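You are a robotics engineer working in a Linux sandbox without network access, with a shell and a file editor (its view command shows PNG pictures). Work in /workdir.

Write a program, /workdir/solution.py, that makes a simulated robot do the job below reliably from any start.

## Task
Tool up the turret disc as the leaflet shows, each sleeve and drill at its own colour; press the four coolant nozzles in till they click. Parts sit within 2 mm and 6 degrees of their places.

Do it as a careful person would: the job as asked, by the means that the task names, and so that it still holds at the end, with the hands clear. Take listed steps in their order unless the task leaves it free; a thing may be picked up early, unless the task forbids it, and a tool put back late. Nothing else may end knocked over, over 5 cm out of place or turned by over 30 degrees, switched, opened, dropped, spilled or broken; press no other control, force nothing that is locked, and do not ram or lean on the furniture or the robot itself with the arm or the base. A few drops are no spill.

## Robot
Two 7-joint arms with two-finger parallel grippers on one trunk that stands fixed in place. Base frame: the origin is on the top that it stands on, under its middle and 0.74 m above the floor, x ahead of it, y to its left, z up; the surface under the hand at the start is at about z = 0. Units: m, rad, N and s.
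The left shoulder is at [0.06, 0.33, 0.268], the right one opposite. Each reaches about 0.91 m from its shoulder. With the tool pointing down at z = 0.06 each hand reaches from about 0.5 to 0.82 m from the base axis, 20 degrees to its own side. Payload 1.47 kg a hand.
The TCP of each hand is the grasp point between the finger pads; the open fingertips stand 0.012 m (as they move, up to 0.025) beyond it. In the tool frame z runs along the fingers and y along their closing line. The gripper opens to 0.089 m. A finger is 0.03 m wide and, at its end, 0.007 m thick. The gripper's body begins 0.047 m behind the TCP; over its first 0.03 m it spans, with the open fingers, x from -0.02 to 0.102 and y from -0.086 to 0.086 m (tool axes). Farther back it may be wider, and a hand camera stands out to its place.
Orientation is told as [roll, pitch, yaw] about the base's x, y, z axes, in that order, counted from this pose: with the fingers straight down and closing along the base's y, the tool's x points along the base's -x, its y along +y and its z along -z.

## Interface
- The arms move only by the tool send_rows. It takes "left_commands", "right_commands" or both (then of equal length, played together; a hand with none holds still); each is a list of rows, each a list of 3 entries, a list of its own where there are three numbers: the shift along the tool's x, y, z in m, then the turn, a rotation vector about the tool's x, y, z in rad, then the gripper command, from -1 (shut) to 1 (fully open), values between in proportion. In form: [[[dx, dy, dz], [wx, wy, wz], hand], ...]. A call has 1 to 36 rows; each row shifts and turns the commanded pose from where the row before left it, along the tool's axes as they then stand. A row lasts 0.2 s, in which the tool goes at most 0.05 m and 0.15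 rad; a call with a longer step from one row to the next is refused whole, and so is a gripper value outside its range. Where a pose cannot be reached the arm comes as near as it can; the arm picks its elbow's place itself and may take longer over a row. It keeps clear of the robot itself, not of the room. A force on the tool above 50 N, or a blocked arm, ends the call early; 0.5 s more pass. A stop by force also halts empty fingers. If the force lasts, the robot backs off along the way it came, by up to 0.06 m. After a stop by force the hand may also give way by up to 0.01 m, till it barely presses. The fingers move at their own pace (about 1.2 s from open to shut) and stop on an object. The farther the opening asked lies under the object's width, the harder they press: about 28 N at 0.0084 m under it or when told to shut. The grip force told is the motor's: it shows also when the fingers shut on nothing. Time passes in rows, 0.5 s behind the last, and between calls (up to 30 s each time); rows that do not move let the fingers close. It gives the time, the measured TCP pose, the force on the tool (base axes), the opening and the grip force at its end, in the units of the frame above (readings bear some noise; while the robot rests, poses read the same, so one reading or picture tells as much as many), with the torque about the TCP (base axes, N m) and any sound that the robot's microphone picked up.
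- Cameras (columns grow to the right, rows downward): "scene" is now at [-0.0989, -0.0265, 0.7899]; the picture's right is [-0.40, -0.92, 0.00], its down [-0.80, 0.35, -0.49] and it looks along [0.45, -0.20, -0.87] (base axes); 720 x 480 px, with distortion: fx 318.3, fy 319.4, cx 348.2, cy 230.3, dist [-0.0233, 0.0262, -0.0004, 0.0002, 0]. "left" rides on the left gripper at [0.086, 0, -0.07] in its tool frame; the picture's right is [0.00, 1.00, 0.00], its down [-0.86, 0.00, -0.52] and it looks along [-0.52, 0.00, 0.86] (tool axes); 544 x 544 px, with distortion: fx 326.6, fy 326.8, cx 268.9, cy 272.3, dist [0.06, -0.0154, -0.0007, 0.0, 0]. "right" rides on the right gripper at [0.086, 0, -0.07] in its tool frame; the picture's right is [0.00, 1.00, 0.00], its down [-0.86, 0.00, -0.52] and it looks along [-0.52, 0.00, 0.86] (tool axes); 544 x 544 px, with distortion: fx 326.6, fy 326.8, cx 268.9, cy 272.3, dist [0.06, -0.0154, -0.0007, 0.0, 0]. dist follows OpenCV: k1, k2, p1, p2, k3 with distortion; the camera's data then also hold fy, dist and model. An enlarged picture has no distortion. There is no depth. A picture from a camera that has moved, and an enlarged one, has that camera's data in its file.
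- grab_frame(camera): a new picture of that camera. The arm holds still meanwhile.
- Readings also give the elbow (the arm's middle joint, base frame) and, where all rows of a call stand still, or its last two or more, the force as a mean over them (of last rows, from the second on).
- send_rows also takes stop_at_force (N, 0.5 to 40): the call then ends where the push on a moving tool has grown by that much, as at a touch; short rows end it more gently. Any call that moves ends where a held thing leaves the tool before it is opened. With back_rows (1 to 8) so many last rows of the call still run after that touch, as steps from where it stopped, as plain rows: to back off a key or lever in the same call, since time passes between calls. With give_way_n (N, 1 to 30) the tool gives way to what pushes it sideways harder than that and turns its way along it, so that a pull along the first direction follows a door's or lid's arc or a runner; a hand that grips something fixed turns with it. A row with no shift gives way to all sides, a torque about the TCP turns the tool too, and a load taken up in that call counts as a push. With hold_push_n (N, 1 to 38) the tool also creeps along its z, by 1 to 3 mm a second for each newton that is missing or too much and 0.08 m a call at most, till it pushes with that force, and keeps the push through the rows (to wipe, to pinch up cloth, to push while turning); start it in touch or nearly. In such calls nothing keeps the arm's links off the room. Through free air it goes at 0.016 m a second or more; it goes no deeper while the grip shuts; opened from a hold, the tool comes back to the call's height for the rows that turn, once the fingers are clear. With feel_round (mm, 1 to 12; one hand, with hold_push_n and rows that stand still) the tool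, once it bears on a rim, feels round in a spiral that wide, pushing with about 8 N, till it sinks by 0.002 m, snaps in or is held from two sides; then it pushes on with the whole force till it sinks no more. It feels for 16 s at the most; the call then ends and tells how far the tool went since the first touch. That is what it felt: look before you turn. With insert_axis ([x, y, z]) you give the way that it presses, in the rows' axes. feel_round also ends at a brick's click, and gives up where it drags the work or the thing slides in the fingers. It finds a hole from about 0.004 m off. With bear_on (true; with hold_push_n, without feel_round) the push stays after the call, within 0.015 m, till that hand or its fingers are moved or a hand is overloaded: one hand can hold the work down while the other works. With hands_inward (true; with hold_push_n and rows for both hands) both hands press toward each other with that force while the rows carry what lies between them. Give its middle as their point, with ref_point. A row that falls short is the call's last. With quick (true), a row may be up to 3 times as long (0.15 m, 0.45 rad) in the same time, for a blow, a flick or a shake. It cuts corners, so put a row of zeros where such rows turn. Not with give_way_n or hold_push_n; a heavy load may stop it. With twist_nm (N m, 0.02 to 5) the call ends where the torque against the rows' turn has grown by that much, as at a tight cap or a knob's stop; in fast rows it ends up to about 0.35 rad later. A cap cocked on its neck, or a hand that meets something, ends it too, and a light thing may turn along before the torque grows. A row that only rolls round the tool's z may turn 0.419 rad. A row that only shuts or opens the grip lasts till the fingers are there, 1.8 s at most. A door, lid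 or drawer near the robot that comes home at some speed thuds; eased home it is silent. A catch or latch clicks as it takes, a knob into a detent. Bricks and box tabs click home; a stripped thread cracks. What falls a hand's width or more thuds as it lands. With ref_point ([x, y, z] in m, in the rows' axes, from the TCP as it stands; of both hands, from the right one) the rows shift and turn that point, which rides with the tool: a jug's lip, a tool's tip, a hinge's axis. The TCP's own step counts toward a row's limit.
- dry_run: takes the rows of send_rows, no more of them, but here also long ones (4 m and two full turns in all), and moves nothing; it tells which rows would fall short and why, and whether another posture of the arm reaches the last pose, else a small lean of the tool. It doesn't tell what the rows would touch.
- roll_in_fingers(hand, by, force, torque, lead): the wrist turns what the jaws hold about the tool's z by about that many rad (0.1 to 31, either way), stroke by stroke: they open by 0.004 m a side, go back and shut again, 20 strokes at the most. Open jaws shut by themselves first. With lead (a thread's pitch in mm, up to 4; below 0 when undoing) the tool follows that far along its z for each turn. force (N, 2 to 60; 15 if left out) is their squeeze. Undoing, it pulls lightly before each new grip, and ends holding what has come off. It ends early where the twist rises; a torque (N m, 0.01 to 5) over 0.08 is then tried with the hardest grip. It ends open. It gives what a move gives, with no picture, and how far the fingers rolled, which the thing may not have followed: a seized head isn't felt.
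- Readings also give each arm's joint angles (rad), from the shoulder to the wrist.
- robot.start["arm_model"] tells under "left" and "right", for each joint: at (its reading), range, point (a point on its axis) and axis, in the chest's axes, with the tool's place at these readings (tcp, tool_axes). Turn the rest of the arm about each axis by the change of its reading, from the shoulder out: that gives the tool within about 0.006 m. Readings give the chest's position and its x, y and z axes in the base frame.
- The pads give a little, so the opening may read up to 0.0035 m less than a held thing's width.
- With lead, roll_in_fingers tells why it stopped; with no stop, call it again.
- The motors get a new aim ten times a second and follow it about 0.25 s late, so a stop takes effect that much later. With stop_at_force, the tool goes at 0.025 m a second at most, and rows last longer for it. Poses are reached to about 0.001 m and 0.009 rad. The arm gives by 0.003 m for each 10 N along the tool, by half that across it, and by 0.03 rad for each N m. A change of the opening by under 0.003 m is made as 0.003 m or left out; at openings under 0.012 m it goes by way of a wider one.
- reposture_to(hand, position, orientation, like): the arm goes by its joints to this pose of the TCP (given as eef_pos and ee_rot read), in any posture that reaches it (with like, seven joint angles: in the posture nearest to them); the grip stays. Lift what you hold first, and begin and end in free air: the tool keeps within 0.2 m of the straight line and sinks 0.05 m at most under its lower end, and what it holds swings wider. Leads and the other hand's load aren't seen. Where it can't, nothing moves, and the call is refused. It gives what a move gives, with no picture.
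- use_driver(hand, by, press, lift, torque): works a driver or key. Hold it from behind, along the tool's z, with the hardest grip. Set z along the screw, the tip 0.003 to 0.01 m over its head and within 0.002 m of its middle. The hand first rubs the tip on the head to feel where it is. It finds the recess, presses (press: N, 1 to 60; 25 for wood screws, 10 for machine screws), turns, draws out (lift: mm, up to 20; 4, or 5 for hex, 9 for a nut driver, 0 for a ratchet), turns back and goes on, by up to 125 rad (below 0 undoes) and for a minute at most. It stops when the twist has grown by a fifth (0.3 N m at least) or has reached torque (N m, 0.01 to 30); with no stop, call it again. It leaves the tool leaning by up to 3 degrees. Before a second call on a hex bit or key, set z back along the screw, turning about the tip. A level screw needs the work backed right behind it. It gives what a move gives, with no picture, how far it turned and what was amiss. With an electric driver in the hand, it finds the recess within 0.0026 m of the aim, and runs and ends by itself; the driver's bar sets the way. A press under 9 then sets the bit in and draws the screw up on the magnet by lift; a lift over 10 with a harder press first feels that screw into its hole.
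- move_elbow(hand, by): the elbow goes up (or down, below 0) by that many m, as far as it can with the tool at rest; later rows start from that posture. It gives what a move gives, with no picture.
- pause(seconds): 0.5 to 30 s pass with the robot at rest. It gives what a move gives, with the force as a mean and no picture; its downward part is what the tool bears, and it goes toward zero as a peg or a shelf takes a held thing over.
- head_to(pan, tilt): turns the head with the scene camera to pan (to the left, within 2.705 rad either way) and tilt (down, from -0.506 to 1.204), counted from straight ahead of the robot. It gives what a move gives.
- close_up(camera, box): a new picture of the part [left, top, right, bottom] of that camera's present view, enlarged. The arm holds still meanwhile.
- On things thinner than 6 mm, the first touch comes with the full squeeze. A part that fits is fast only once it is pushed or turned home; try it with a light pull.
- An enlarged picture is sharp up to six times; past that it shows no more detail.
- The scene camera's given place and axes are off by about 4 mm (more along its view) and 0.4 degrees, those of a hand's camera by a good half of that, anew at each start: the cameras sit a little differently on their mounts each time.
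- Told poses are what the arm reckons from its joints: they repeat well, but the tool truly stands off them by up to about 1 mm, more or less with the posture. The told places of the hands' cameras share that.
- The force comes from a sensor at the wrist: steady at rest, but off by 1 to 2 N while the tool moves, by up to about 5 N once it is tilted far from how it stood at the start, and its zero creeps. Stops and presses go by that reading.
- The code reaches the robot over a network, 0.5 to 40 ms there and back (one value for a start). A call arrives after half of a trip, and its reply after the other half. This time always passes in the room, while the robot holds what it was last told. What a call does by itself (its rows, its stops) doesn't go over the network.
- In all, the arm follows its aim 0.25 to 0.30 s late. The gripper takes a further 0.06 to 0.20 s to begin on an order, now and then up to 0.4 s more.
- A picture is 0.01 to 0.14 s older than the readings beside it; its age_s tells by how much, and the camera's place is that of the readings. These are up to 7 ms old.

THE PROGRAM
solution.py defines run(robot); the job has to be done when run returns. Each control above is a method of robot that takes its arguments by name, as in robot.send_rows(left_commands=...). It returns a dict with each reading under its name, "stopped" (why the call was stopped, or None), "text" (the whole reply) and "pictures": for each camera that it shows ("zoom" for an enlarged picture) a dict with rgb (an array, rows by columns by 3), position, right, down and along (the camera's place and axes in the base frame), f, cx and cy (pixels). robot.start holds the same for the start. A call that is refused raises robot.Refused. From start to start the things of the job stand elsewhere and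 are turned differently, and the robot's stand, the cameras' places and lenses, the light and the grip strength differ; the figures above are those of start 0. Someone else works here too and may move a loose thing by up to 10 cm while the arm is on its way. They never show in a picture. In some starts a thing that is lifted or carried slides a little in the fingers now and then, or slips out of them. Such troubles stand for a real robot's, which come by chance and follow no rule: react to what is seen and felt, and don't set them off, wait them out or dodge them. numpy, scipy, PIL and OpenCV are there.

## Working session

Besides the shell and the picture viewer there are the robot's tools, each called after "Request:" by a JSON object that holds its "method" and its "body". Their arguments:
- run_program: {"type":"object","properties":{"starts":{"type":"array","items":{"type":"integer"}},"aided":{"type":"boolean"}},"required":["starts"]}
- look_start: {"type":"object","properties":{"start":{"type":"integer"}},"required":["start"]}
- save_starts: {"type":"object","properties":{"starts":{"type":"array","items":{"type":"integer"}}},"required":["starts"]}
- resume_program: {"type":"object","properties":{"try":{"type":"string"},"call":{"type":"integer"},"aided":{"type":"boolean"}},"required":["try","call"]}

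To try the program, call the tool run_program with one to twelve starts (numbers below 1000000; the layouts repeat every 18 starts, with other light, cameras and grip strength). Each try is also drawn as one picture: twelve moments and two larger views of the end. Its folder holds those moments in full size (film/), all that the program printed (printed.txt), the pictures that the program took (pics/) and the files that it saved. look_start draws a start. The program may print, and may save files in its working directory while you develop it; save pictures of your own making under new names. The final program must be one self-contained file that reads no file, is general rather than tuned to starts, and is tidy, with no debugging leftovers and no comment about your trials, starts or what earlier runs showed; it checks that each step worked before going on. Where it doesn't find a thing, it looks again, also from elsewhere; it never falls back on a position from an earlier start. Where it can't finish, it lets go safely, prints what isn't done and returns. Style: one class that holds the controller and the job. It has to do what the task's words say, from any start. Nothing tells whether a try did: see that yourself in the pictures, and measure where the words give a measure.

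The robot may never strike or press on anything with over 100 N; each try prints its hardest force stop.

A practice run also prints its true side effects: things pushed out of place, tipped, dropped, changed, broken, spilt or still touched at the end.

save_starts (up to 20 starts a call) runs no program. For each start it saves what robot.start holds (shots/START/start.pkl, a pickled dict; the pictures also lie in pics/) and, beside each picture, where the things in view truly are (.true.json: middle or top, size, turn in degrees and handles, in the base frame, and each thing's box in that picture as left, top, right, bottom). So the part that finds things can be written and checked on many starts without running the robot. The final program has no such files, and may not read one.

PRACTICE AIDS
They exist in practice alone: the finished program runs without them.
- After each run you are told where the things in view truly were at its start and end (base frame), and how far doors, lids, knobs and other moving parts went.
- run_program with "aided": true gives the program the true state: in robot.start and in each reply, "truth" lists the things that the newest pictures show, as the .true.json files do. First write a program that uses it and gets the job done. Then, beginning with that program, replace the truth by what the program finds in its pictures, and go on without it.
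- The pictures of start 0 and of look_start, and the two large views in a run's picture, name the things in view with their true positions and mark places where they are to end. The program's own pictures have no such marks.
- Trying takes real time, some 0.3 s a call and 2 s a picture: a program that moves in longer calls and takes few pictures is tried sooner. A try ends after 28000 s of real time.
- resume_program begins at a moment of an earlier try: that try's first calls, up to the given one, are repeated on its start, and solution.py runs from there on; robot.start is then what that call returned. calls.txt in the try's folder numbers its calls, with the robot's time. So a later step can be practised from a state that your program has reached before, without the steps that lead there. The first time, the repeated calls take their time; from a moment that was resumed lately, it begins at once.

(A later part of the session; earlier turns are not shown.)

```bash
cd /workdir; sed -n 1,430p job.py
```

```text
"""Tools up the turret disc as the leaflet shows.

The hand cameras find the disc, the carriers and the racks by colour, and measure them by
fitting their edges.  Each part is then picked, measured in the fingers, set into its
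hole under a force guard, and looked at once more where it sits.
"""
import itertools
from types import SimpleNamespace as Record

import cv2
import numpy as np
from scipy.optimize import least_squares, linear_sum_assignment
from scipy.spatial import ConvexHull
from scipy.spatial.transform import Rotation

PI = np.pi
HANDS = ("left", "right")
OPEN = 0.089
DOWN = np.diag([-1.0, 1.0, -1.0])

# The leaflet: stations count anticlockwise from the arrow.
HOLDER_STATIONS = {"stopper": 5, "gold holder": 7, "silver holder": 3, "black holder": 1}
COLOUR_STATIONS = {"red": 2, "yellow": 8, "blue": 4, "green": 6}

# The kit, in metres.
DISC_TOP, HUB_TOP, STATION_CIRCLE, NOZZLE_CIRCLE = 0.070, 0.078, 0.0913, 0.053
CARRIER_TOP, RACK_TOP, BLOCK_TOP = 0.040, 0.028, 0.034
CARRIER_SLOTS = (-0.093, -0.031, 0.031, 0.093)
RACK_SLOTS = (-0.084, -0.028, 0.028, 0.084)
SLEEVE_ROW, NOZZLE_ROW = -0.024, 0.026
BORE_FLOOR, BORE_TOP, FLANGE = 0.012, 0.036, 0.010
DRILL_FOOT, DRILL_BAND = 0.008, (0.038, 0.048)
DRILLS = {"green": (0.007, 0.110), "red": (0.005, 0.082), "yellow": (0.008, 0.092), "blue": (0.006, 0.102)}
SLEEVES = ("blue", "green", "red", "yellow")
CARRIERS = {"gold carrier": ("boring holder", "gold holder", "boring holder", "silver holder"),
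            "orange carrier": ("boring holder", "black holder", "boring holder", "stopper")}
BIT_ENDS = {"black holder": 0.052, "gold holder": 0.056, "silver holder": 0.060}
PAINT = {"table": (160, 160, 150), "steel": (150, 148, 145), "hub": (80, 82, 84), "hole": (35, 35, 33),
         "carrier": (52, 72, 102), "wood": (165, 122, 68), "paper": (175, 170, 160), "print": (95, 92, 86),
         "red": (180, 55, 50), "yellow": (205, 160, 40), "blue": (52, 85, 160), "green": (52, 130, 75),
         "boring holder": (95, 93, 92), "black holder": (55, 54, 54), "gold holder": (215, 175, 55),
         "silver holder": (195, 190, 185), "stopper": (210, 90, 38)}


class Trouble(Exception):
    """A step did not work out."""


# ---------------------------------------------------------------- geometry

def frame(position=(0, 0, 0), axes=np.eye(3)):
    pose = np.eye(4)
    pose[:3, :3], pose[:3, 3] = axes, position
    return pose


def nudge(step):
    """The pose of a shift and a rotation vector."""
    return frame(step[:3], Rotation.from_rotvec(step[3:]).as_matrix())


def step_of(pose):
    return np.r_[pose[:3, 3], Rotation.from_matrix(pose[:3, :3]).as_rotvec()]


def upright(x=0.0, y=0.0, z=0.0, yaw=0.0):
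    return nudge([x, y, z, 0, 0, yaw])


def raised(pose, height):
    return upright(z=height) @ pose


def tool_axes(yaw, tilt):
    return Rotation.from_euler("yz", [tilt, yaw]).as_matrix() @ DOWN


def inverse(pose):
    return frame(-pose[:3, 3] @ pose[:3, :3], pose[:3, :3].T)


def moved(pose, points):
    return np.asarray(points) @ pose[:3, :3].T + pose[:3, 3]


def yaw_of(pose):
    return np.arctan2(-pose[0, 1], pose[1, 1])


def wrapped(angle):
    return (angle + PI) % (2 * PI) - PI


def polygon(radius, count, centre=(0, 0)):
    angles = (np.arange(count) + 0.5) * 2 * PI / count
    return np.c_[np.cos(angles), np.sin(angles)] * radius + centre


def rectangle(x0, x1, y0, y1):
    return np.array([(x0, y0), (x1, y0), (x1, y1), (x0, y1)])


def level(outline, z):
    return np.c_[outline, np.full(len(outline), z)]


def prism(outline, z0, z1):
    return np.vstack([level(outline, z0), level(outline, z1)])


def line_edge(a, b, pitch=0.0015):
    """Points along an edge, each with its direction."""
    a, b = np.array(a, float), np.array(b, float)
    length = np.linalg.norm(b - a)
    count = max(1, int(length / pitch))
    points = a + (b - a) * ((np.arange(count) + 0.5) / count)[:, None]
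    return np.c_[points, np.tile((b - a) / length, (count, 1))]


def loop_edge(outline, z, pitch=0.0015):
    corners = level(outline, z)
    return np.vstack([line_edge(a, b, pitch) for a, b in zip(corners, np.roll(corners, -1, 0))])


def ring_edge(radius, z, centre=(0, 0)):
    unit = polygon(1.0, max(16, int(2 * PI * radius / 0.0015)))
    return np.c_[level(unit * radius + centre, z), level(unit[:, ::-1] * (-1, 1), 0)]


def hole_edge(radius, z, centre=(0, 0), chamfer=0.001):
    return np.vstack([ring_edge(radius + chamfer, z, centre), ring_edge(radius, z - chamfer, centre)])


def make_shape(solids=(), edges=(), turned=(), **facts):
    """A body of convex solids and of turned sections (radius and height at either end)."""
    solids = list(solids) + [np.vstack([level(polygon(r0, 16), z0), level(polygon(r1, 16), z1)])
                             for r0, z0, r1, z1 in turned]
    planes = [np.unique(ConvexHull(solid).equations.round(6), axis=0) for solid in solids]
    return Record(corners=np.vstack(solids), planes=planes, turned=turned,
                  edges=np.vstack(edges) if len(edges) else np.zeros((0, 6)), **facts)


def station_pose(number, circle=STATION_CIRCLE, z=DISC_TOP):
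    return upright(yaw=(number - 1) * PI / 4) @ upright(circle, 0, z)


def part_shapes():
    """The parts, each with its origin where it rests on its axis and with x outward.

    stem: how far it reaches under the origin; width: where it is gripped; tips: the height
    of the fingertips; keyed: whether its turn matters.
    """
    body = np.array([(-0.02, -0.023), (0.018, -0.023), (0.026, -0.015), (0.026, 0.015), (0.018, 0.023),
                     (-0.02, 0.023)])
    shank = (0.01, -0.034, 0.01, 0)
    shapes = {
        "nozzle": make_shape(
            turned=[(0.0035, -0.007, 0.0035, 0), (0.0075, 0, 0.0075, 0.013), (0.005, 0.014, 0.0025, 0.026)],
            edges=[ring_edge(0.0075, 0), ring_edge(0.0075, 0.013), ring_edge(0.0065, 0.014),
                   ring_edge(0.0025, 0.026), ring_edge(0.0012, 0.026)],
            stem=0.007, top=0.026, width=0.015, tips=0.003, keyed=False),
        "stopper": make_shape(
            turned=[(0.01, -0.022, 0.01, 0), (0.017, 0, 0.017, 0.014)],
            edges=[ring_edge(0.017, 0), ring_edge(0.017, 0.013), ring_edge(0.016, 0.014)],
            stem=0.022, top=0.014, width=0.034, tips=0.003, keyed=False),
        "boring holder": make_shape(
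            solids=[prism(body, 0, BORE_FLOOR)], turned=[shank, (0.02, BORE_FLOOR, 0.02, BORE_TOP)],
            edges=[loop_edge(body, 0), loop_edge(body, BORE_FLOOR), ring_edge(0.02, BORE_FLOOR),
                   ring_edge(0.02, BORE_TOP - 0.001), ring_edge(0.019, BORE_TOP), hole_edge(0.0125, BORE_TOP)],
            stem=0.034, top=BORE_TOP, width=0.040, tips=0.016, keyed=True)}
    for name, end in BIT_ENDS.items():
        shapes[name] = make_shape(
            solids=[prism(body, 0, 0.024), prism(rectangle(0.026, end, -0.009, 0.009), 0.003, 0.02)], turned=[shank],
            edges=[loop_edge(body, 0), loop_edge(body, 0.024)] + [line_edge((*c, 0), (*c, 0.024)) for c in body]
            + [ring_edge(r, 0.0245, (x, 0)) for x in (-0.006, 0.012) for r in (0.0045, 0.0022)],
            stem=0.034, top=0.024, width=0.046, tips=0.008, keyed=True)
    for colour, (radius, length) in DRILLS.items():
        shapes[colour + " sleeve"] = make_shape(
            turned=[(0.012, -0.021, 0.012, 0), (0.017, 0, 0.017, FLANGE)],
            edges=[ring_edge(0.017, 0), ring_edge(0.017, FLANGE - 0.0005), hole_edge(radius + 0.0005, FLANGE)],
            stem=0.021, top=FLANGE, width=0.034, tips=0.002, keyed=False)
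        shapes[colour + " drill"] = make_shape(
            turned=[(radius, 0, radius, length)], edges=[ring_edge(radius, z) for z in (0.0005, *DRILL_BAND)],
            stem=0.0, top=length, width=2 * radius, tips=length - 0.032, keyed=False)
    return shapes


def fixture_shapes():
    def slab(half_x, half_y, top):
        outline = rectangle(-half_x, half_x, -half_y, half_y)
        return make_shape([prism(outline, 0, top)], [loop_edge(outline, top, 0.002)], top=top, half=(half_x, half_y))

    rim, hub = polygon(0.12 / np.cos(PI / 8), 8), polygon(0.071 / np.cos(PI / 8), 8)
    edges = [loop_edge(rim, DISC_TOP, 0.003), loop_edge(hub, HUB_TOP, 0.002), loop_edge(hub, DISC_TOP, 0.002)]
    edges += [hole_edge(0.0105, DISC_TOP, station_pose(n)[:2, 3]) for n in range(1, 9)]
    for number in COLOUR_STATIONS.values():
        centre = station_pose(number, NOZZLE_CIRCLE)[:2, 3]
        edges += [ring_edge(0.013, HUB_TOP, centre), ring_edge(0.005, HUB_TOP, centre)]
    stand = [(x, y, z) for x in (-0.21, 0.21) for y, z in ((-0.097, 0), (0.097, 0), (0.053, 0.265), (0.058, 0.265))]
    shapes = {name: slab(0.04, 0.13, CARRIER_TOP) for name in CARRIERS}
    shapes.update(
        disc=make_shape([prism(rim, 0, DISC_TOP), prism(hub, DISC_TOP, HUB_TOP)], edges, top=HUB_TOP, half=(0.1, 0.1)),
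        rack=slab(0.05, 0.115, RACK_TOP), block=slab(0.035, 0.115, BLOCK_TOP), leaflet=make_shape([np.array(stand)]))
    return shapes


def fingertip(opening):
    """How far the fingertips stand beyond the TCP; they swing on links."""
    return np.sqrt(0.055 ** 2 - (opening / 2 - 0.009) ** 2) - 0.030


def gripper_boxes(opening):
    """The gripper as boxes (x0, x1, y0, y1, z0, z1) in the tool frame."""
    tip, pad = fingertip(opening), opening / 2
    finger = [(-0.015, 0.015, pad, pad + 0.007, tip - 0.012, tip),
              (-0.0155, 0.0155, pad, pad + 0.013, tip - 0.040, tip - 0.012),
              (-0.015, 0.015, pad - 0.003, pad + 0.022, tip - 0.055, tip - 0.040),
              (-0.010, 0.010, pad - 0.005, pad + 0.043, tip - 0.090, tip - 0.055)]
    return finger + [(x0, x1, -y1, -y0, z0, z1) for x0, x1, y0, y1, z0, z1 in finger] + [
        (-0.028, 0.028, -0.051, 0.051, -0.08, -0.045), (-0.056, 0.04, -0.051, 0.051, -0.19, -0.08),
        (0.072, 0.12, -0.02, 0.02, -0.11, -0.058)]


def box_planes(box):
    return np.c_[np.repeat(np.eye(3), 2, 0) * np.tile([-1, 1], 3)[:, None], np.array(box) * np.tile([1, -1], 3)]


def box_points(box, pitch):
    spans = [np.linspace(a, b, int(np.ceil((b - a) / pitch)) + 1) for a, b in np.reshape(box, (3, 2))]
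    return np.array(list(itertools.product(*spans)))


def colour_features(rgb):
    """Brightness and two colour differences in logarithms, so that a cast is only an offset."""
    logs = np.log(np.asarray(rgb, np.float32) + 12)
    return (logs @ np.array([[0.2, 1, 0.5], [0.2, -1, 0.5], [0.2, 0, -1]])).astype(np.float32)


def sample(image, uv):
    uv = np.asarray(uv, np.float32)
    flat = uv.reshape(-1, uv.shape[-2], 2)
    values = cv2.remap(image, flat[..., 0], flat[..., 1], cv2.INTER_LINEAR, borderMode=cv2.BORDER_REPLICATE)
    return values.reshape(*uv.shape[:-1], -1)


def project(view, points):
    local = moved(inverse(view.eye), points)
    return local[..., :2] / np.maximum(local[..., 2:], 1e-3) * view.f + view.centre


class TurretJob:
    """The controller of both arms and the job they do."""

    def __init__(self, robot):
        self.robot = robot
        self.readings = dict(robot.start)
        self.shapes = {**part_shapes(), **fixture_shapes()}
        self.fixtures, self.parts = {}, []
        self.held = self.in_hand = None
        self.hand = "right"
        self.opening = {hand: OPEN for hand in HANDS}
        self.calibrated = set()
        self.mount, self.shoulder = {}, {}
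        chest = frame(robot.start["chest position"], np.transpose(robot.start["chest axes"]))
        for hand in HANDS:
            picture = robot.start["pictures"][hand]
            axes = Rotation.from_matrix(np.transpose([picture[k] for k in ("right", "down", "along")])).as_matrix()
            self.mount[hand] = inverse(self.tool(hand)) @ frame(picture["position"], axes)
            self.shoulder[hand] = moved(chest, robot.start["arm_model"][hand]["point"][0])
        self.lens = {hand: robot.start["pictures"][hand] for hand in HANDS}
        column = make_shape(turned=[(0.07, 0, 0.055, 0.35)])
        self.columns = [Record(shape=column, pose=upright(*place[:2]))
                        for place in (chest[:3, 3], *self.shoulder.values())]

    def note(self, *words):
        pass

    # ------------------------------------------------------------ moving

    def tool(self, hand=None):
        hand = hand or self.hand
        axes = Rotation.from_euler("xyz", self.readings[hand + "_ee_rot"]).as_matrix() @ DOWN
        return frame(self.readings[hand + "_eef_pos"], axes)

    def force(self):
        return np.array(self.readings[self.hand + "_force"])

    def width(self):
        return self.readings[self.hand + "_gripper_width"]

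    def row(self, step=np.zeros(6)):
        return [list(map(float, step[:3])), list(map(float, step[3:])), float(2 * self.opening[self.hand] / OPEN - 1)]

    def rows_through(self, poses):
        poses = [self.tool()] + list(poses)
        return [self.row(step_of(inverse(a) @ b)) for a, b in zip(poses, poses[1:])]

    def send(self, rows, **options):
        """Plays rows; gives why they ended early, or None."""
        for first in range(0, len(rows), 36):
            reply = self.robot.send_rows(**{self.hand + "_commands": rows[first:first + 36]}, **options)
            self.readings = reply
            if reply["stopped"] or "out of reach" in reply["text"]:
                return reply["stopped"] or "out of reach"
        return None

    @staticmethod
    def straight(start, goal, pitch=0.03):
        turn = step_of(inverse(start) @ goal)[3:]
        shift = goal[:3, 3] - start[:3, 3]
        count = int(max(np.linalg.norm(shift) / pitch, np.linalg.norm(turn) / 0.1)) + 1
        return [frame(start[:3, 3] + shift * share, start[:3, :3] @ Rotation.from_rotvec(turn * share).as_matrix())
                for share in np.arange(1, count + 1) / count]

    def follow(self, poses):
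        stopped = self.send(self.rows_through(poses) + [self.row()])
        if stopped:
            raise Trouble(f"a move ended early ({stopped})")

    def shift_to(self, goal, pitch=0.03):
        self.follow(self.straight(self.tool(), goal, pitch))

    def settle_at(self, goal, ahead):
        """Corrects the pose till the point so far ahead of the TCP stands right."""
        for _ in range(4):
            self.shift_to(goal)
            miss = moved(goal, (0, 0, ahead)) - moved(self.tool(), (0, 0, ahead))
            self.note("settle", np.round(miss * 1000, 2), np.round(step_of(inverse(goal) @ self.tool())[3:], 4))
            if np.linalg.norm(miss[:2]) < 0.0003:
                return

    def set_opening(self, opening):
        self.opening[self.hand] = float(np.clip(opening, 0, OPEN))
        self.send([self.row()])

    def polar(self, pose, hand=None):
        """Bearing and distance from the shoulder, height, twist from that bearing, and tilt."""
        x, y = pose[:2, 3] - self.shoulder[hand or self.hand][:2]
        bearing = np.arctan2(y, x)
        return np.array([bearing, np.hypot(x, y), pose[2, 3], (yaw_of(pose) - bearing) % (2 * PI),
                         np.arctan2(pose[2, 0], -pose[2, 2])])

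    def polar_now(self):
        place = self.polar(self.tool())
        wrist = self.readings[self.hand + "_joint angles"][6]
        twist = PI - wrist if self.hand == "right" else PI + wrist
        place[3] = twist + wrapped(place[3] - twist)
        return place

    def from_polar(self, place):
        bearing, distance, z, twist, tilt = place
        x, y = self.shoulder[self.hand][:2] + distance * np.array([np.cos(bearing), np.sin(bearing)])
        return frame((x, y, z), tool_axes(bearing + twist, tilt))

    def sweep(self, places):
        poses = []
        for a, b in zip(places, places[1:]):
            change = np.asarray(b) - a
            length = np.linalg.norm(change[:3] * (max(a[1], b[1]), 1, 1))
            count = int(max(length / 0.04, np.hypot(change[0] + change[3], change[4]) / 0.14)) + 1
            poses += [self.from_polar(a + change * (i + 1) / count) for i in range(count)]
        return poses

    def in_reach(self, poses, keep=()):
        """Asks the robot whether it could pass these poses, thinned out but for those to keep."""
        spread = np.linspace(0, len(poses) - 1, min(len(poses), 35 - len(keep))).round().astype(int)
        rows = self.rows_through(poses[i] for i in sorted({*spread, *keep, len(poses) - 1}))
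        try:
            text = self.robot.dry_run(**{self.hand + "_commands": rows})["text"]
        except self.robot.Refused:
            return False
        if "fall short" in text:
            self.note(text)
        return "fall short" not in text

    def stretch(self, pose, hand=None):
        """About how far the wrist is from the shoulder."""
        arm = moved(pose, (0, 0, -0.247)) - self.shoulder[hand or self.hand]
        along = arm @ pose[:3, 2]
        return np.hypot(along, np.linalg.norm(arm - along * pose[:3, 2]) - 0.076)

    def outline(self, opening, part=None, in_hand=None):
        """Points all over the gripper and the part in it, in the tool frame."""
        points = [box_points(box, 0.008 if box[5] > -0.035 else 0.02) for box in gripper_boxes(opening)]
        if part:
            points += [moved(in_hand, part.shape.corners), moved(in_hand, part.shape.edges[::4, :3])]
        return np.vstack(points)

    def clearance(self, poses, points, without=()):
        """The least gap between those points, carried through the poses, and all that stands about."""
        cloud = np.vstack([moved(pose, points) for pose in poses])
        least = min(cloud[:, 2].min(), 0.03)
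        for thing in [*self.fixtures.values(), *self.parts, *self.columns]:
            if thing is self.held or thing.pose is None or any(thing is other for other in without):
                continue
            corners = moved(thing.pose, thing.shape.corners)
            near = cloud[((cloud > corners.min(0) - least) & (cloud < corners.max(0) + least)).all(1)]
            if len(near):
                local = moved(inverse(thing.pose), near)
                least = min([least] + [(local @ p[:, :3].T + p[:, 3]).max(1).min() for p in thing.shape.planes])
            if least <= 0:
                break
        return least

    def routes(self, start, goal, points, without=()):
        """Clear ways between two polar places, lowest first."""
        ends = min(self.clearance([self.from_polar(place)], points, without) for place in (start, goal))
        need = min(0.018, 0.8 * ends)
        low = max(start[2], goal[2])
        for rise, pull in itertools.product((0, 0.03, 0.06, 0.1, 0.15, 0.22), (False, True)):
            over = [np.r_[place[:2], low + rise, place[3:]] for place in (start, goal)]
            if pull:
                for place in over:
                    place[1] = np.clip(place[1], 0.27, 0.55)
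            poses = self.sweep([start, *over, goal])
            if max(map(self.stretch, poses)) < 0.648 and self.clearance(poses, points, without) >= need:
                yield poses

    def try_travel(self, goal):
        points = self.outline(self.width(), self.held, self.in_hand)
        for poses in itertools.islice(self.routes(self.polar_now(), self.polar(goal), points), 4):
            if self.in_reach(poses):
                self.follow(poses + [goal])
                return True
        return False

    def travel(self, goal):
        if not self.try_travel(goal):
            raise Trouble("there is no clear way")
```

```bash
cd /workdir; sed -n 430,900p job.py; cat dev.py
```

```text
    def rise(self):
        """Lifts the hand over everything on the table."""
        start = self.polar_now()
        if start[2] < 0.33:
            top = np.r_[start[0], np.clip(start[1], 0.27, 0.55), 0.35, start[3:]]
            self.follow(self.sweep([start, start + (0, 0, 0.02, 0, 0), top]))

    def side(self):
        return 1 if self.hand == "left" else -1

    def park(self):
        self.rise()
        start = self.polar_now()
        self.follow(self.sweep([start, np.array([self.side(), 0.33, 0.38, np.clip(start[3], 1, 2 * PI - 1), 0])]))

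    def use(self, hand):
        """Makes this the working hand, with the other one out of its way."""
        if hand != self.hand:
            self.park()
            self.hand = hand
        if hand not in self.calibrated:
            self.calibrate()

    # ------------------------------------------------------------ seeing

    def look(self, points=None):
        """A picture of the whole view, or enlarged round these points."""
        lens, tool = self.lens[self.hand], self.tool()
        size = lens["rgb"].shape[0]
        view = Record(eye=tool @ self.mount[self.hand], f=lens["f"], centre=np.array([lens["cx"], lens["cy"]]),
                      tool=tool, opening=self.width())
        box = [0, 0, size, size]
        if points is not None:
            uv = np.clip(project(view, points), 0, size)
            side = int(np.clip(np.ptp(uv, axis=0).max(), size / 5, size))
            left, top = np.clip((uv.min(0) + uv.max(0) - side) / 2, 0, size - side).astype(int)
            box = [int(left), int(top), int(left) + side, int(top) + side]
        picture = self.robot.close_up(camera=self.hand, box=box)["pictures"]["zoom"]
        view.f, view.centre = picture["f"], np.array([picture["cx"], picture["cy"]])
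        view.rgb = picture["rgb"].astype(np.float32)
        view.image = cv2.GaussianBlur(view.rgb, (0, 0), 0.7) * (120 / max(np.percentile(view.rgb, 75), 20))
        return view

    @staticmethod
    def around(pose, half, z0=0.0, z1=0.0):
        return moved(pose, prism(polygon(half, 8), z0, z1))

    def unhidden(self, view, points):
        """Which points lie in the picture with nothing known before them."""
        uv = project(view, points)
        seen = ((uv > 6) & (uv < len(view.rgb) - 7)).all(1)
        blinds = [(view.tool, [box_planes(box) for box in gripper_boxes(view.opening)[:-1]], 0.0015)]
        blinds += [(thing.pose, thing.shape.planes, -0.0002) for thing in [*self.fixtures.values(), *self.parts]
                   if thing.pose is not None]
        for pose, solids, margin in blinds:
            eye, local = moved(inverse(pose), view.eye[:3, 3]), moved(inverse(pose), points)
            nearly = 1 - 0.002 / np.linalg.norm(local - eye, axis=1)
            for planes in solids:
                outside = planes[:, :3] @ eye + planes[:, 3] - margin
                rate = (local - eye) @ planes[:, :3].T
                cross = -outside / np.where(np.abs(rate) < 1e-9, 1e-9, rate)
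                enter = np.where(rate < 0, cross, 0).max(1)
                leave = np.minimum(np.where(rate >= 0, cross, 1).min(1), nearly)
                seen &= enter >= leave
        return seen

    def edges_in(self, view, things):
        """The edges and the sides of turned sections that this view shows of the things."""
        found = []
        for thing in things:
            eye = moved(inverse(thing.pose), view.eye[:3, 3])
            edges = [thing.shape.edges]
            for r0, z0, r1, z1 in thing.shape.turned:
                share = (r0 + (r1 - r0) * (eye[2] - z0) / (z1 - z0)) / max(np.hypot(*eye[:2]), 1e-6)
                for sign in (-1, 1) if abs(share) < 0.9 else ():
                    angle = np.arctan2(eye[1], eye[0]) + sign * np.arccos(share)
                    out = np.array([np.cos(angle), np.sin(angle)])
                    edges.append(line_edge((*out * r0, z0), (*out * r1, z1)))
            edges = np.vstack(edges)
            found.append(np.c_[moved(thing.pose, edges[:, :3]), edges[:, 3:] @ thing.pose[:3, :3].T])
        edges = np.vstack(found)
        return edges[self.unhidden(view, edges[:, :3])]

    @staticmethod
    def linearise(view, edges, pivot):
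        """Where the edges lie in the picture, their normals, and how they move with a nudge about the pivot."""
        uv = project(view, edges[:, :3])
        along = project(view, edges[:, :3] + 1e-4 * edges[:, 3:]) - uv
        normal = along[:, ::-1] * (1, -1) / np.linalg.norm(along, axis=1, keepdims=True)
        local = moved(inverse(pivot), edges[:, :3])
        slopes = [(project(view, moved(pivot @ nudge(step), local)) - uv) / 1e-5 for step in 1e-5 * np.eye(6)]
        return uv, normal, np.stack(slopes, -1)

    def scan(self, view, edges, pivot, span):
        """The nudge within the span that lays the edges on most contrast, from coarse to fine."""
        edges = edges[::len(edges) // 350 + 1]
        best, span = np.zeros(6), np.array(span, float)
        while True:
            pose = pivot @ nudge(best)
            change = pose @ inverse(pivot)
            uv, normal, slopes = self.linearise(
                view, np.c_[moved(change, edges[:, :3]), edges[:, 3:] @ change[:3, :3].T], pose)
            pixels = span * np.sqrt((slopes ** 2).sum(1).mean(0))
            scale = 1.0
            while np.prod(2 * np.round(pixels / scale) + 1) > 5000:
                scale *= 1.2
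            counts = np.round(pixels / scale).astype(int)
            pitch = span / np.maximum(counts, 1)
            steps = np.array(list(itertools.product(*[range(-n, n + 1) for n in counts]))) * pitch
            small = cv2.GaussianBlur(view.image, (0, 0), 0.7 * scale)
            dx, dy = (cv2.Sobel(small, -1, *order) * scale / 8 for order in ((1, 0), (0, 1)))
            tensor = np.dstack([(dx * dx).sum(2), (dx * dy).sum(2), (dy * dy).sum(2)])
            xx, xy, yy = sample(tensor, uv + np.einsum("nij,kj->kni", slopes, steps)).transpose(2, 0, 1)
            across = xx * normal[:, 0] ** 2 + 2 * xy * normal[:, 0] * normal[:, 1] + yy * normal[:, 1] ** 2
            across, along = np.sqrt(np.abs(across)), np.sqrt(np.abs(xx + yy - across))
            score = (np.maximum(across - 1.5 * along, 0) / (across + 5)).mean(1)
            best = step_of(nudge(best) @ nudge(steps[score.argmax()]))
            if scale == 1.0:
                return best
            span = np.where(counts > 0, np.minimum(1.6 * pitch, 0.7 * span), span)

    @staticmethod
    def offsets(view, uv, normal, window):
        """For each edge point, how far along its normal the picture has an edge, and whether it has one."""
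        steps = np.arange(-window - 1, window + 1.01, 0.5)
        line = uv[:, None] + normal[:, None] * steps[:, None]
        aside = normal[:, None, ::-1] * (1, -1)
        profile = sum(sample(view.image, line + shift * aside) for shift in (-1.5, 0, 1.5)) / 3
        contrast = np.linalg.norm(profile[:, 2:] - profile[:, :-2], axis=2)
        before, here, after = contrast[:, :-2], contrast[:, 1:-1], contrast[:, 2:]
        peaks = np.where((here >= before) & (here > after), here, 0)
        index = np.arange(len(uv)), peaks.argmax(1)
        between = 0.5 * (before - after)[index] / np.minimum((before - 2 * here + after)[index], -1e-6)
        return steps[2:-2][index[1]] + 0.5 * np.clip(between, -1, 1), peaks[index] > 3.5

    def fit(self, view, things, pivot, span, doubt):
        """Moves the things as one onto their edges in the view; gives the share of edges that agree.

        span is how far to search, doubt how far each of the six freedoms is likely to be off,
        both about the pivot.
        """
        def shift(step):
            change = pivot @ nudge(step) @ inverse(pivot)
            for thing in things:
                thing.pose = change @ thing.pose
            return change @ pivot

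        edges = self.edges_in(view, things)
        if len(edges) < 25:
            return 0.0
        total = self.scan(view, edges, pivot, span)
        pivot = shift(total)
        for window in (3.0, 2.0, 1.5, 1.5):
            edges = self.edges_in(view, things)
            if len(edges) < 25:
                return 0.0
            uv, normal, slopes = self.linearise(view, edges, pivot)
            offset, found = self.offsets(view, uv, normal, window)
            rates, step = np.einsum("ni,nij->nj", normal, slopes), np.zeros(6)
            for _ in range(5):
                weighted = rates.T * found / (1 + ((offset - rates @ step) / (0.3 * window)) ** 2)
                stiff = 1 / np.square(doubt)
                step = np.linalg.solve(weighted @ rates + np.diag(stiff), weighted @ offset - stiff * total)
            total = total + step
            pivot = shift(step)
        agree = float((found & (np.abs(offset - rates @ step) < 1.0)).mean())
        self.note("fit", things[0].name, len(edges), round(agree, 2), np.round(total * 1000, 2))
        return agree

    def group(self, fixture):
        return [fixture] + [part for part in self.parts if part.on is fixture]

    def fit_or_keep(self, view, things, pivot, span, doubt, enough):
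        before = [thing.pose for thing in things]
        if self.fit(view, things, pivot, span, doubt) >= enough:
            return True
        for thing, pose in zip(things, before):
            thing.pose = pose
        return False

    def stand_level(self, fixture, at):
        """Takes the lean and the height error out of a fixture's pose, keeping a place on it where it is."""
        local = inverse(fixture.pose) @ at
        change = upright(*at[:3, 3], yaw_of(at)) @ inverse(fixture.pose @ local)
        for thing in self.group(fixture):
            thing.pose = change @ thing.pose

    def measure(self, view, fixture, local, span=0.004, enough=0.4):
        """Measures a fixture with all that is on it, best at a place given in its own frame."""
        turn = min(0.12, 8 * span)
        doubt = (2 * span, 2 * span, 0.002, 0.002, 0.002, turn)
        good = self.fit_or_keep(view, self.group(fixture), fixture.pose @ local, (span, span, 0, 0, 0, turn), doubt,
                                enough)
        self.stand_level(fixture, fixture.pose @ local)
        return good

    # ------------------------------------------------------------ finding the things

    @staticmethod
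    def pattern(name, pitch):
        """How a fixture looks from above, and the height at which to compare it."""
        half, z = {"disc": ((0.1, 0.1), HUB_TOP), "rack": ((0.07, 0.135), 0.032),
                   "block": ((0.065, 0.145), BLOCK_TOP)}.get(name, ((0.06, 0.15), 0.052))
        x, y = np.meshgrid(*[np.arange(-round(h / pitch), round(h / pitch) + 1) * pitch for h in half])
        image = np.full((*x.shape, 3), PAINT["steel" if name == "disc" else "table"], np.float32)

        def spot(centre, radius, paint):
            image[np.hypot(x - centre[0], y - centre[1]) < radius] = PAINT[paint]

        if name == "disc":
            spot((0, 0), 0.073, "hub")
            for number in range(1, 9):
                spot(station_pose(number)[:2, 3], 0.01, "hole")
            for colour, number in COLOUR_STATIONS.items():
                spot(station_pose(number, NOZZLE_CIRCLE)[:2, 3], 0.013, colour)
        elif name in CARRIERS:
            image[(abs(x) < 0.04) & (abs(y) < 0.13)] = PAINT["carrier"]
            for slot, kind in zip(CARRIER_SLOTS, CARRIERS[name]):
                spot((0, slot), 0.017 if kind == "stopper" else 0.024, kind)
        else:
            image[(abs(x) < (0.05 if name == "rack" else 0.035)) & (abs(y) < 0.115)] = PAINT["wood"]
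            for slot, colour in zip(RACK_SLOTS, SLEEVES):
                if name == "rack":
                    spot((SLEEVE_ROW, slot), 0.017, colour)
                else:
                    spot((0, slot), 0.007, "print")
        return cv2.GaussianBlur(colour_features(image), (0, 0), 1.0), z

    def spot_fixture(self, view, name):
        """The best match of a fixture's colours in a wide view: its likeness and pose."""
        pitch = 0.006
        pattern, z = self.pattern(name, pitch)
        features = cv2.GaussianBlur(colour_features(view.rgb), (0, 0), 2.0)
        features -= np.median(features, axis=(0, 1))
        middle = view.eye[:3, 3] + view.eye[:3, 2] * (z - view.eye[2, 3]) / view.eye[2, 2]
        grid = np.stack(np.meshgrid(*[np.arange(-0.54, 0.541, pitch)] * 2, [0.0]), -1)[:, :, 0]
        best = (-1.0, None)
        for yaw in np.arange(0, 2 * PI, PI / 30):
            plane = upright(*middle, yaw)
            uv = project(view, moved(plane, grid)).astype(np.float32)
            above = cv2.remap(features, uv[..., 0], uv[..., 1], cv2.INTER_LINEAR)
            above += np.random.default_rng(0).normal(0, 0.04, above.shape).astype(np.float32)
            _, likeness, _, (column, line) = cv2.minMaxLoc(cv2.matchTemplate(above, pattern, cv2.TM_CCOEFF_NORMED))
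            if likeness > best[0]:
                x, y, _ = moved(plane, grid[line + pattern.shape[0] // 2, column + pattern.shape[1] // 2])
                best = (likeness, upright(x, y, 0, yaw))
        return best

    def spot_leaflet(self, views):
        """The leaflet's pose, from its eight drawings; it faces the robot from behind the disc."""
        across, up = (g.ravel() for g in np.meshgrid(np.linspace(-0.2, 0.2, 33), np.linspace(0.03, 0.85, 19)))
        inked = np.hypot((across % 0.102 - 0.051) / 0.046, np.minimum(abs(up - 0.2), abs(up - 0.64)) / 0.135) < 1
        ink = inked * np.where((across > 0) & (up < 0.4) | (across < -0.1) & (up > 0.4), 1.0, 0.55)
        face = np.c_[across, -0.094 + 0.15 * up, 0.262 * up]
        shades = [cv2.GaussianBlur(colour_features(view.rgb)[..., 0], (0, 0), 3.0) for view in views]

        def likeness(poses):
            cloud = np.array([moved(pose, face) for pose in poses])
            scores = []
            for view, shade in zip(views, shades):
                uv = project(view, cloud)
                seen = ((uv > 0) & (uv < len(shade))).all(2) & (uv[..., 1] < 0.6 * len(shade))
                count = np.maximum(seen.sum(1, keepdims=True), 1)
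                a, b = ((v - (v * seen).sum(1, keepdims=True) / count) * seen for v in (-sample(shade, uv)[..., 0], ink))
                scores.append((a * b).sum(1) / np.sqrt((a * a).sum(1) * (b * b).sum(1) + 1e-6) * seen.mean(1) ** 0.5)
            return np.max(scores, 0)

        best = self.fixtures["disc"].pose @ upright(-0.26, 0, 0, PI / 2)
        for shift, turn, count in ((0.18, 0.5, 9), (0.02, 0.06, 4)):
            shifts = np.linspace(-shift, shift, 2 * count + 1)
            poses = [best @ upright(x, y, 0, yaw) for x in shifts for y in shifts[2:-2] for yaw in np.linspace(-turn, turn, 9)]
            scores = likeness(poses)
            best = poses[scores.argmax()]
        return scores.max(), best

    def stock(self, name, pose):
        """Enters a fixture with the parts that it holds."""
        fixture = self.fixtures[name] = Record(name=name, shape=self.shapes[name], pose=pose, inspected=False)
        slots = []
        if name in CARRIERS:
            slots = [(kind, upright(0, y, CARRIER_TOP)) for kind, y in zip(CARRIERS[name], CARRIER_SLOTS)]
        elif name == "rack":
            slots = [("nozzle", upright(NOZZLE_ROW, y, RACK_TOP)) for y in RACK_SLOTS]
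            slots += [(colour + " sleeve", upright(SLEEVE_ROW, y, RACK_TOP)) for colour, y in zip(SLEEVES, RACK_SLOTS)]
        elif name == "block":
            slots = [("green drill", upright(0, y, DRILL_FOOT)) for y in RACK_SLOTS]
        self.parts += [Record(name=kind, shape=self.shapes[kind], pose=pose @ slot, on=fixture, home=fixture, slot=slot)
                       for kind, slot in slots]

    def survey_views(self):
        """Wide views from above: first where the hands work, then farther round."""
        stops = [("left", -0.6, 0.42), ("right", -0.9, 0.42), ("right", -0.1, 0.42), ("right", 0.7, 0.42),
                 ("right", 0.5, 0.25), ("right", -0.4, 0.25), ("right", 0.2, 0.52), ("left", -1.0, 0.3),
                 ("left", 0.1, 0.42), ("left", 0.9, 0.42)]
        for hand, bearing, distance in stops:
            if hand != self.hand:
                self.park()
                self.hand = hand
            self.rise()
            self.follow(self.sweep([self.polar_now(), np.array([bearing, distance, 0.46, PI / 2, 0.2])]))
            yield self.look()

    def survey(self):
        names = ["disc", "rack", "block", *CARRIERS]
        best, views = {name: (0.0, None) for name in names}, []
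        self.hand = "left"
        for view in self.survey_views():
            views.append(view)
            for name in names:
                found = self.spot_fixture(view, name)
                self.note("spot", name, round(found[0], 2), np.round(step_of(found[1]), 3)[[0, 1, 5]])
                best[name] = max(best[name], found, key=lambda match: match[0])
            if len(views) >= 4 and min(likeness for likeness, _ in best.values()) > 0.7:
                break
        missing = [name for name in names if best[name][0] < 0.55]
        if missing:
            raise Trouble("not found: " + ", ".join(missing))
        for name in names:
            self.stock(name, best[name][1])
        likeness, pose = self.spot_leaflet(views)
        self.note("leaflet", likeness, np.round(step_of(pose), 3))
        if likeness > 0.3:
            self.stock("leaflet", pose)

    def view_from(self, point, distance, yaws, tilt=0.0):
        """Brings the camera to face a point, with the first of these tool yaws that can be had."""
        mount = self.mount[self.hand]
        for yaw in yaws:
            axes = tool_axes(yaw, tilt)
            goal = frame(point - axes @ moved(mount, (0, 0.1 * distance * -1, distance)), axes)
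            place = self.polar(goal)
            if (0.25 < place[3] < 2 * PI - 0.25 and place[1] > 0.18 and self.stretch(goal) < 0.635
                    and self.clearance([goal], self.outline(self.width())) > 0.02 and self.try_travel(goal)):
                return True
        return False

    def inspect(self, fixture):
        """Measures a fixture from nearby, seen across its length, and tells its sleeves or drills by colour."""
        top = upright(z=fixture.shape.top)
        across = yaw_of(fixture.pose)
        bearing = self.polar(fixture.pose)[0]
        yaws = sorted((across + turn for turn in np.arange(8) * PI / 4),
                      key=lambda yaw: 3 * abs(np.sin(yaw - across)) - np.cos(yaw - bearing))
        for yaw in yaws:
            if not self.view_from(moved(fixture.pose, top[:3, 3]), 0.32, [yaw]):
                continue
            half_x, half_y = np.add(fixture.shape.half, 0.025)
            view = self.look(moved(fixture.pose @ top, level(rectangle(-half_x, half_x, -half_y, half_y), 0)))
            if self.measure(view, fixture, top, 0.02) and self.tell_colours(view, fixture):
                fixture.inspected = True
                return
        raise Trouble(f"the {fixture.name} could not be measured")

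    def tell_colours(self, view, fixture):
        kind = {"rack": "sleeve", "block": "drill"}.get(fixture.name)
        if not kind or fixture.inspected:
            return True
        parts = [part for part in self.group(fixture) if part.name.endswith(kind)]
        features = colour_features(view.rgb)
        bright = features[features[..., 0] > np.percentile(features[..., 0], 70)]
        grey = np.median(bright[:, 1:], axis=0)
        misfit = []
        for part in parts:
            spots = level(polygon(0.013, 12), FLANGE)
            if kind == "drill":
                toward = moved(inverse(part.pose), view.eye[:3, 3])[:2]
                spots = np.array([(*toward * 0.0065 / np.linalg.norm(toward), z) for z in (0.042, 0.043, 0.044)])
            tint = np.median(sample(features, project(view, moved(part.pose, spots))), axis=0)[1:] - grey
            wanted = np.array([colour_features(PAINT[colour])[1:] for colour in DRILLS])
            misfit.append(np.abs(wrapped(np.arctan2(*wanted.T) - np.arctan2(*tint))))
        order = linear_sum_assignment(misfit)[1]
        self.note("colours", np.round(misfit, 2).tolist())
        if np.array(misfit)[range(len(parts)), order].max() > 0.6:
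            return False
        for part, index in zip(parts, order):
            part.name = f"{list(DRILLS)[index]} {kind}"
            part.shape = self.shapes[part.name]
        return True

    def calibrate(self):
        """Finds how the camera sits on the hand, from views of the disc with the wrist turned."""
        disc = self.fixtures["disc"]
        top = upright(z=HUB_TOP)
        self.inspect(disc)
        marks = level(np.vstack([polygon(0.09, 8), polygon(0.045, 4)]), HUB_TOP)
        centre = self.polar(disc.pose)
        records = []
        for height, twist, tilt in ((0.30, 0.6, 0.3), (0.19, 0.6, 0), (0.19, 2.3, 0), (0.19, 4.0, 0), (0.19, 5.7, 0),
                                    (0.30, 5.7, 0), (0.30, 4.0, 0.3), (0.30, 2.3, 0)):
            goal = self.from_polar((centre[0], min(centre[1], 0.6), height, twist, tilt))
            if self.clearance([goal], self.outline(self.width())) < 0.02 or not self.try_travel(goal):
                continue
            view = self.look(self.around(disc.pose @ top, 0.11))
            things = self.group(disc)
            before = [thing.pose for thing in things]
            if self.fit(view, things, disc.pose @ top, (0.008, 0.008, 0, 0, 0, 0.03), [0.01] * 3 + [0.03] * 3) > 0.4:
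                shown = marks[self.unhidden(view, moved(disc.pose, marks))]
                records.append((view, shown, project(view, moved(disc.pose, shown))))
            for thing, pose in zip(things, before):
                thing.pose = pose
        if len(records) < 3:
            raise Trouble("the camera could not be calibrated")
        mount = self.mount[self.hand]
        doubt = np.array([0.002] * 3 + [0.005] * 3 + [0.02, 0.02, 0.0006, 0.002, 0.002, 0.1])

        def misfit(x):
            errors = [x / doubt]
            for view, shown, uv in records:
                view.eye = view.tool @ mount @ nudge(x[:6])
                errors.append((project(view, moved(pose @ nudge(x[6:]), shown)) - uv).ravel() / view.f / 0.002)
            return np.concatenate(errors)

        pose = upright(*disc.pose[:2, 3], 0, yaw_of(disc.pose))
        result = least_squares(misfit, np.zeros(12), x_scale=doubt)
        self.note("calibrated", len(records), np.round(result.x * 1000, 2), np.round(result.fun[12:].std(), 3))
        self.mount[self.hand] = mount @ nudge(result.x[:6])
        self.calibrated.add(self.hand)

    # ------------------------------------------------------------ handling a part

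    @staticmethod
    def grasp(part, turn, tilt):
        """The tool's pose in the part's frame."""
        axes = tool_axes(turn, tilt)
        tips = np.array([0, 0, part.shape.tips + 0.015 * abs(np.sin(tilt))])
        return frame(tips - axes[:, 2] * fingertip(part.shape.width), axes)

    @staticmethod
    def jaw_gap(part):
        return part.shape.width + (0.007 if part.name in BIT_ENDS else 0.012)

    def strain(self, pose):
        """How ill a pose suits the arm; infinite where it cannot be had."""
        _, distance, _, twist, _ = self.polar(pose)
        wrist = np.linalg.norm((moved(pose, (0, 0, -0.2)) - self.shoulder[self.hand])[:2])
        stretch = max(self.stretch(pose), self.stretch(raised(pose, 0.07)))
        if stretch > 0.646 or wrist < 0.15 or abs(twist - PI) > PI - 0.15:
            return np.inf
        return (max(stretch - 0.62, 0) * 60 + max(0.2 - wrist, 0) * 30 + max(abs(twist - PI) - 2.4, 0)
                + max(0.24 - distance, 0) * 15 * max(np.cos(twist), 0))

    def options(self, part, seat):
        """Ways to take the part and to set it on its seat, the best first: (grasp, turn on the seat)."""
        def cost(pose):
            strain = self.strain(pose)
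            if strain == np.inf:
                return strain
            room = self.clearance([pose, raised(pose, 0.02)], points, [part])
            above = self.clearance([raised(pose, 0.05), raised(pose, 0.08)], points, [part])
            return np.inf if min(room, above) < 0.0012 else strain + 0.002 / room + 0.004 / above

        points = self.outline(self.jaw_gap(part))
        turns = (0, PI) if part.name in BIT_ENDS else np.arange(12) * PI / 6
        for tilts in ((0,), (0.2, -0.2), (0.4, -0.4)):
            found = []
            for tilt in tilts:
                grasps = [self.grasp(part, turn, tilt) for turn in turns]
                takes = [cost(part.pose @ grasp) for grasp in grasps]
                puts = [cost(seat @ grasp) for grasp in grasps]
                for i, j in itertools.product(range(len(turns)), repeat=2):
                    if (i == j or not part.shape.keyed) and takes[i] + puts[j] < np.inf:
                        twist = self.polar(part.pose @ grasps[i])[3]
                        swing = abs(twist - self.polar(seat @ grasps[j])[3]) + abs(twist - self.polar_now()[3])
                        askew = 0.3 * abs(np.sin(turns[i])) * part.shape.keyed
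                        found.append((takes[i] + puts[j] + 0.05 * swing + askew, grasps[i], turns[j] - turns[i]))
            found.sort(key=lambda option: option[0])
            yield from [option[1:] for option in found[:4]]

    @staticmethod
    def hover_height(part):


# ================= development wrapper (not part of the final program)
import time as _time, pickle as _pickle, os as _os, traceback as _tb
class DevJob(TurretJob):
    def __init__(self, robot):
        self.logf = open("log.txt", "w"); self.nv = 0; self.t0 = _time.time()
        np.set_printoptions(suppress=True, linewidth=200)
        super().__init__(robot)
    def note(self, *words):
        print(f"[{self.readings.get('clock', 0):.0f}s c{getattr(self.robot, 'n', 0)} v{self.nv}]", *words, file=self.logf, flush=True)
    def look(self, points=None):
        view = super().look(points); self.nv += 1; view.n = self.nv; view.k = 0
        return view
    def fit(self, view, things, pivot, span, doubt, *a, **k):
        allthings = [*self.fixtures.values(), *self.parts]
        state = dict(view={k_: v for k_, v in vars(view).items() if k_ not in ('rgb', 'image')}, things=[(t.name, t.pose) for t in allthings],
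                     idx=[next(i for i, t in enumerate(allthings) if t is x) for x in things], pivot=pivot, span=span, doubt=doubt, a=a, k=k)
        r = super().fit(view, things, pivot, span, doubt, *a, **k)
        _os.makedirs("fits", exist_ok=True)
        if view.k == 0: cv2.imwrite(f"fits/{view.n:03d}.jpg", view.rgb[:, :, ::-1], [1, 97])
        state['after'] = [t.pose for t in things]; state['r'] = r
        _pickle.dump(state, open(f"fits/{view.n:03d}_{view.k}.pkl", "wb")); view.k += 1
        return r
class _Count:
    def __init__(self, robot): self.r = robot; self.n = 0; self.start = robot.start; self.Refused = robot.Refused; self.f = open("replies.txt", "w")
    def __getattr__(self, name):
        def call(**k):
            self.n += 1; rep = getattr(self.r, name)(**k)
            extra = [l for l in rep['text'].split('\n') if not l.startswith(('left_', 'right_', 'chest', 'head', 'clock', 'left joints', 'right joints'))]
            h = 'left' if 'left_commands' in k or k.get('hand') == 'left' else 'right'
            if name not in ('close_up',):
                print(self.n, name, h, {a: (len(b) if 'commands' in a else b) for a, b in k.items()}, rep.get('clock'), rep.get(h + '_eef_pos'), rep.get(h + '_ee_rot'), 'F', rep.get(h + '_force'),
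                  'w', rep.get(h + '_gripper_width'), rep.get(h + '_finger_force'), 'j', rep.get(h + '_joint angles'), rep['stopped'], extra, file=self.f, flush=True)
            return rep
        return call
def run(robot):
    job = DevJob(_Count(robot))
    try:
        job.run()
    except Exception:
        job.note(_tb.format_exc()); print(_tb.format_exc()[-600:])
    job.note("real time", _time.time() - job.t0, "cpu", _time.process_time())
```

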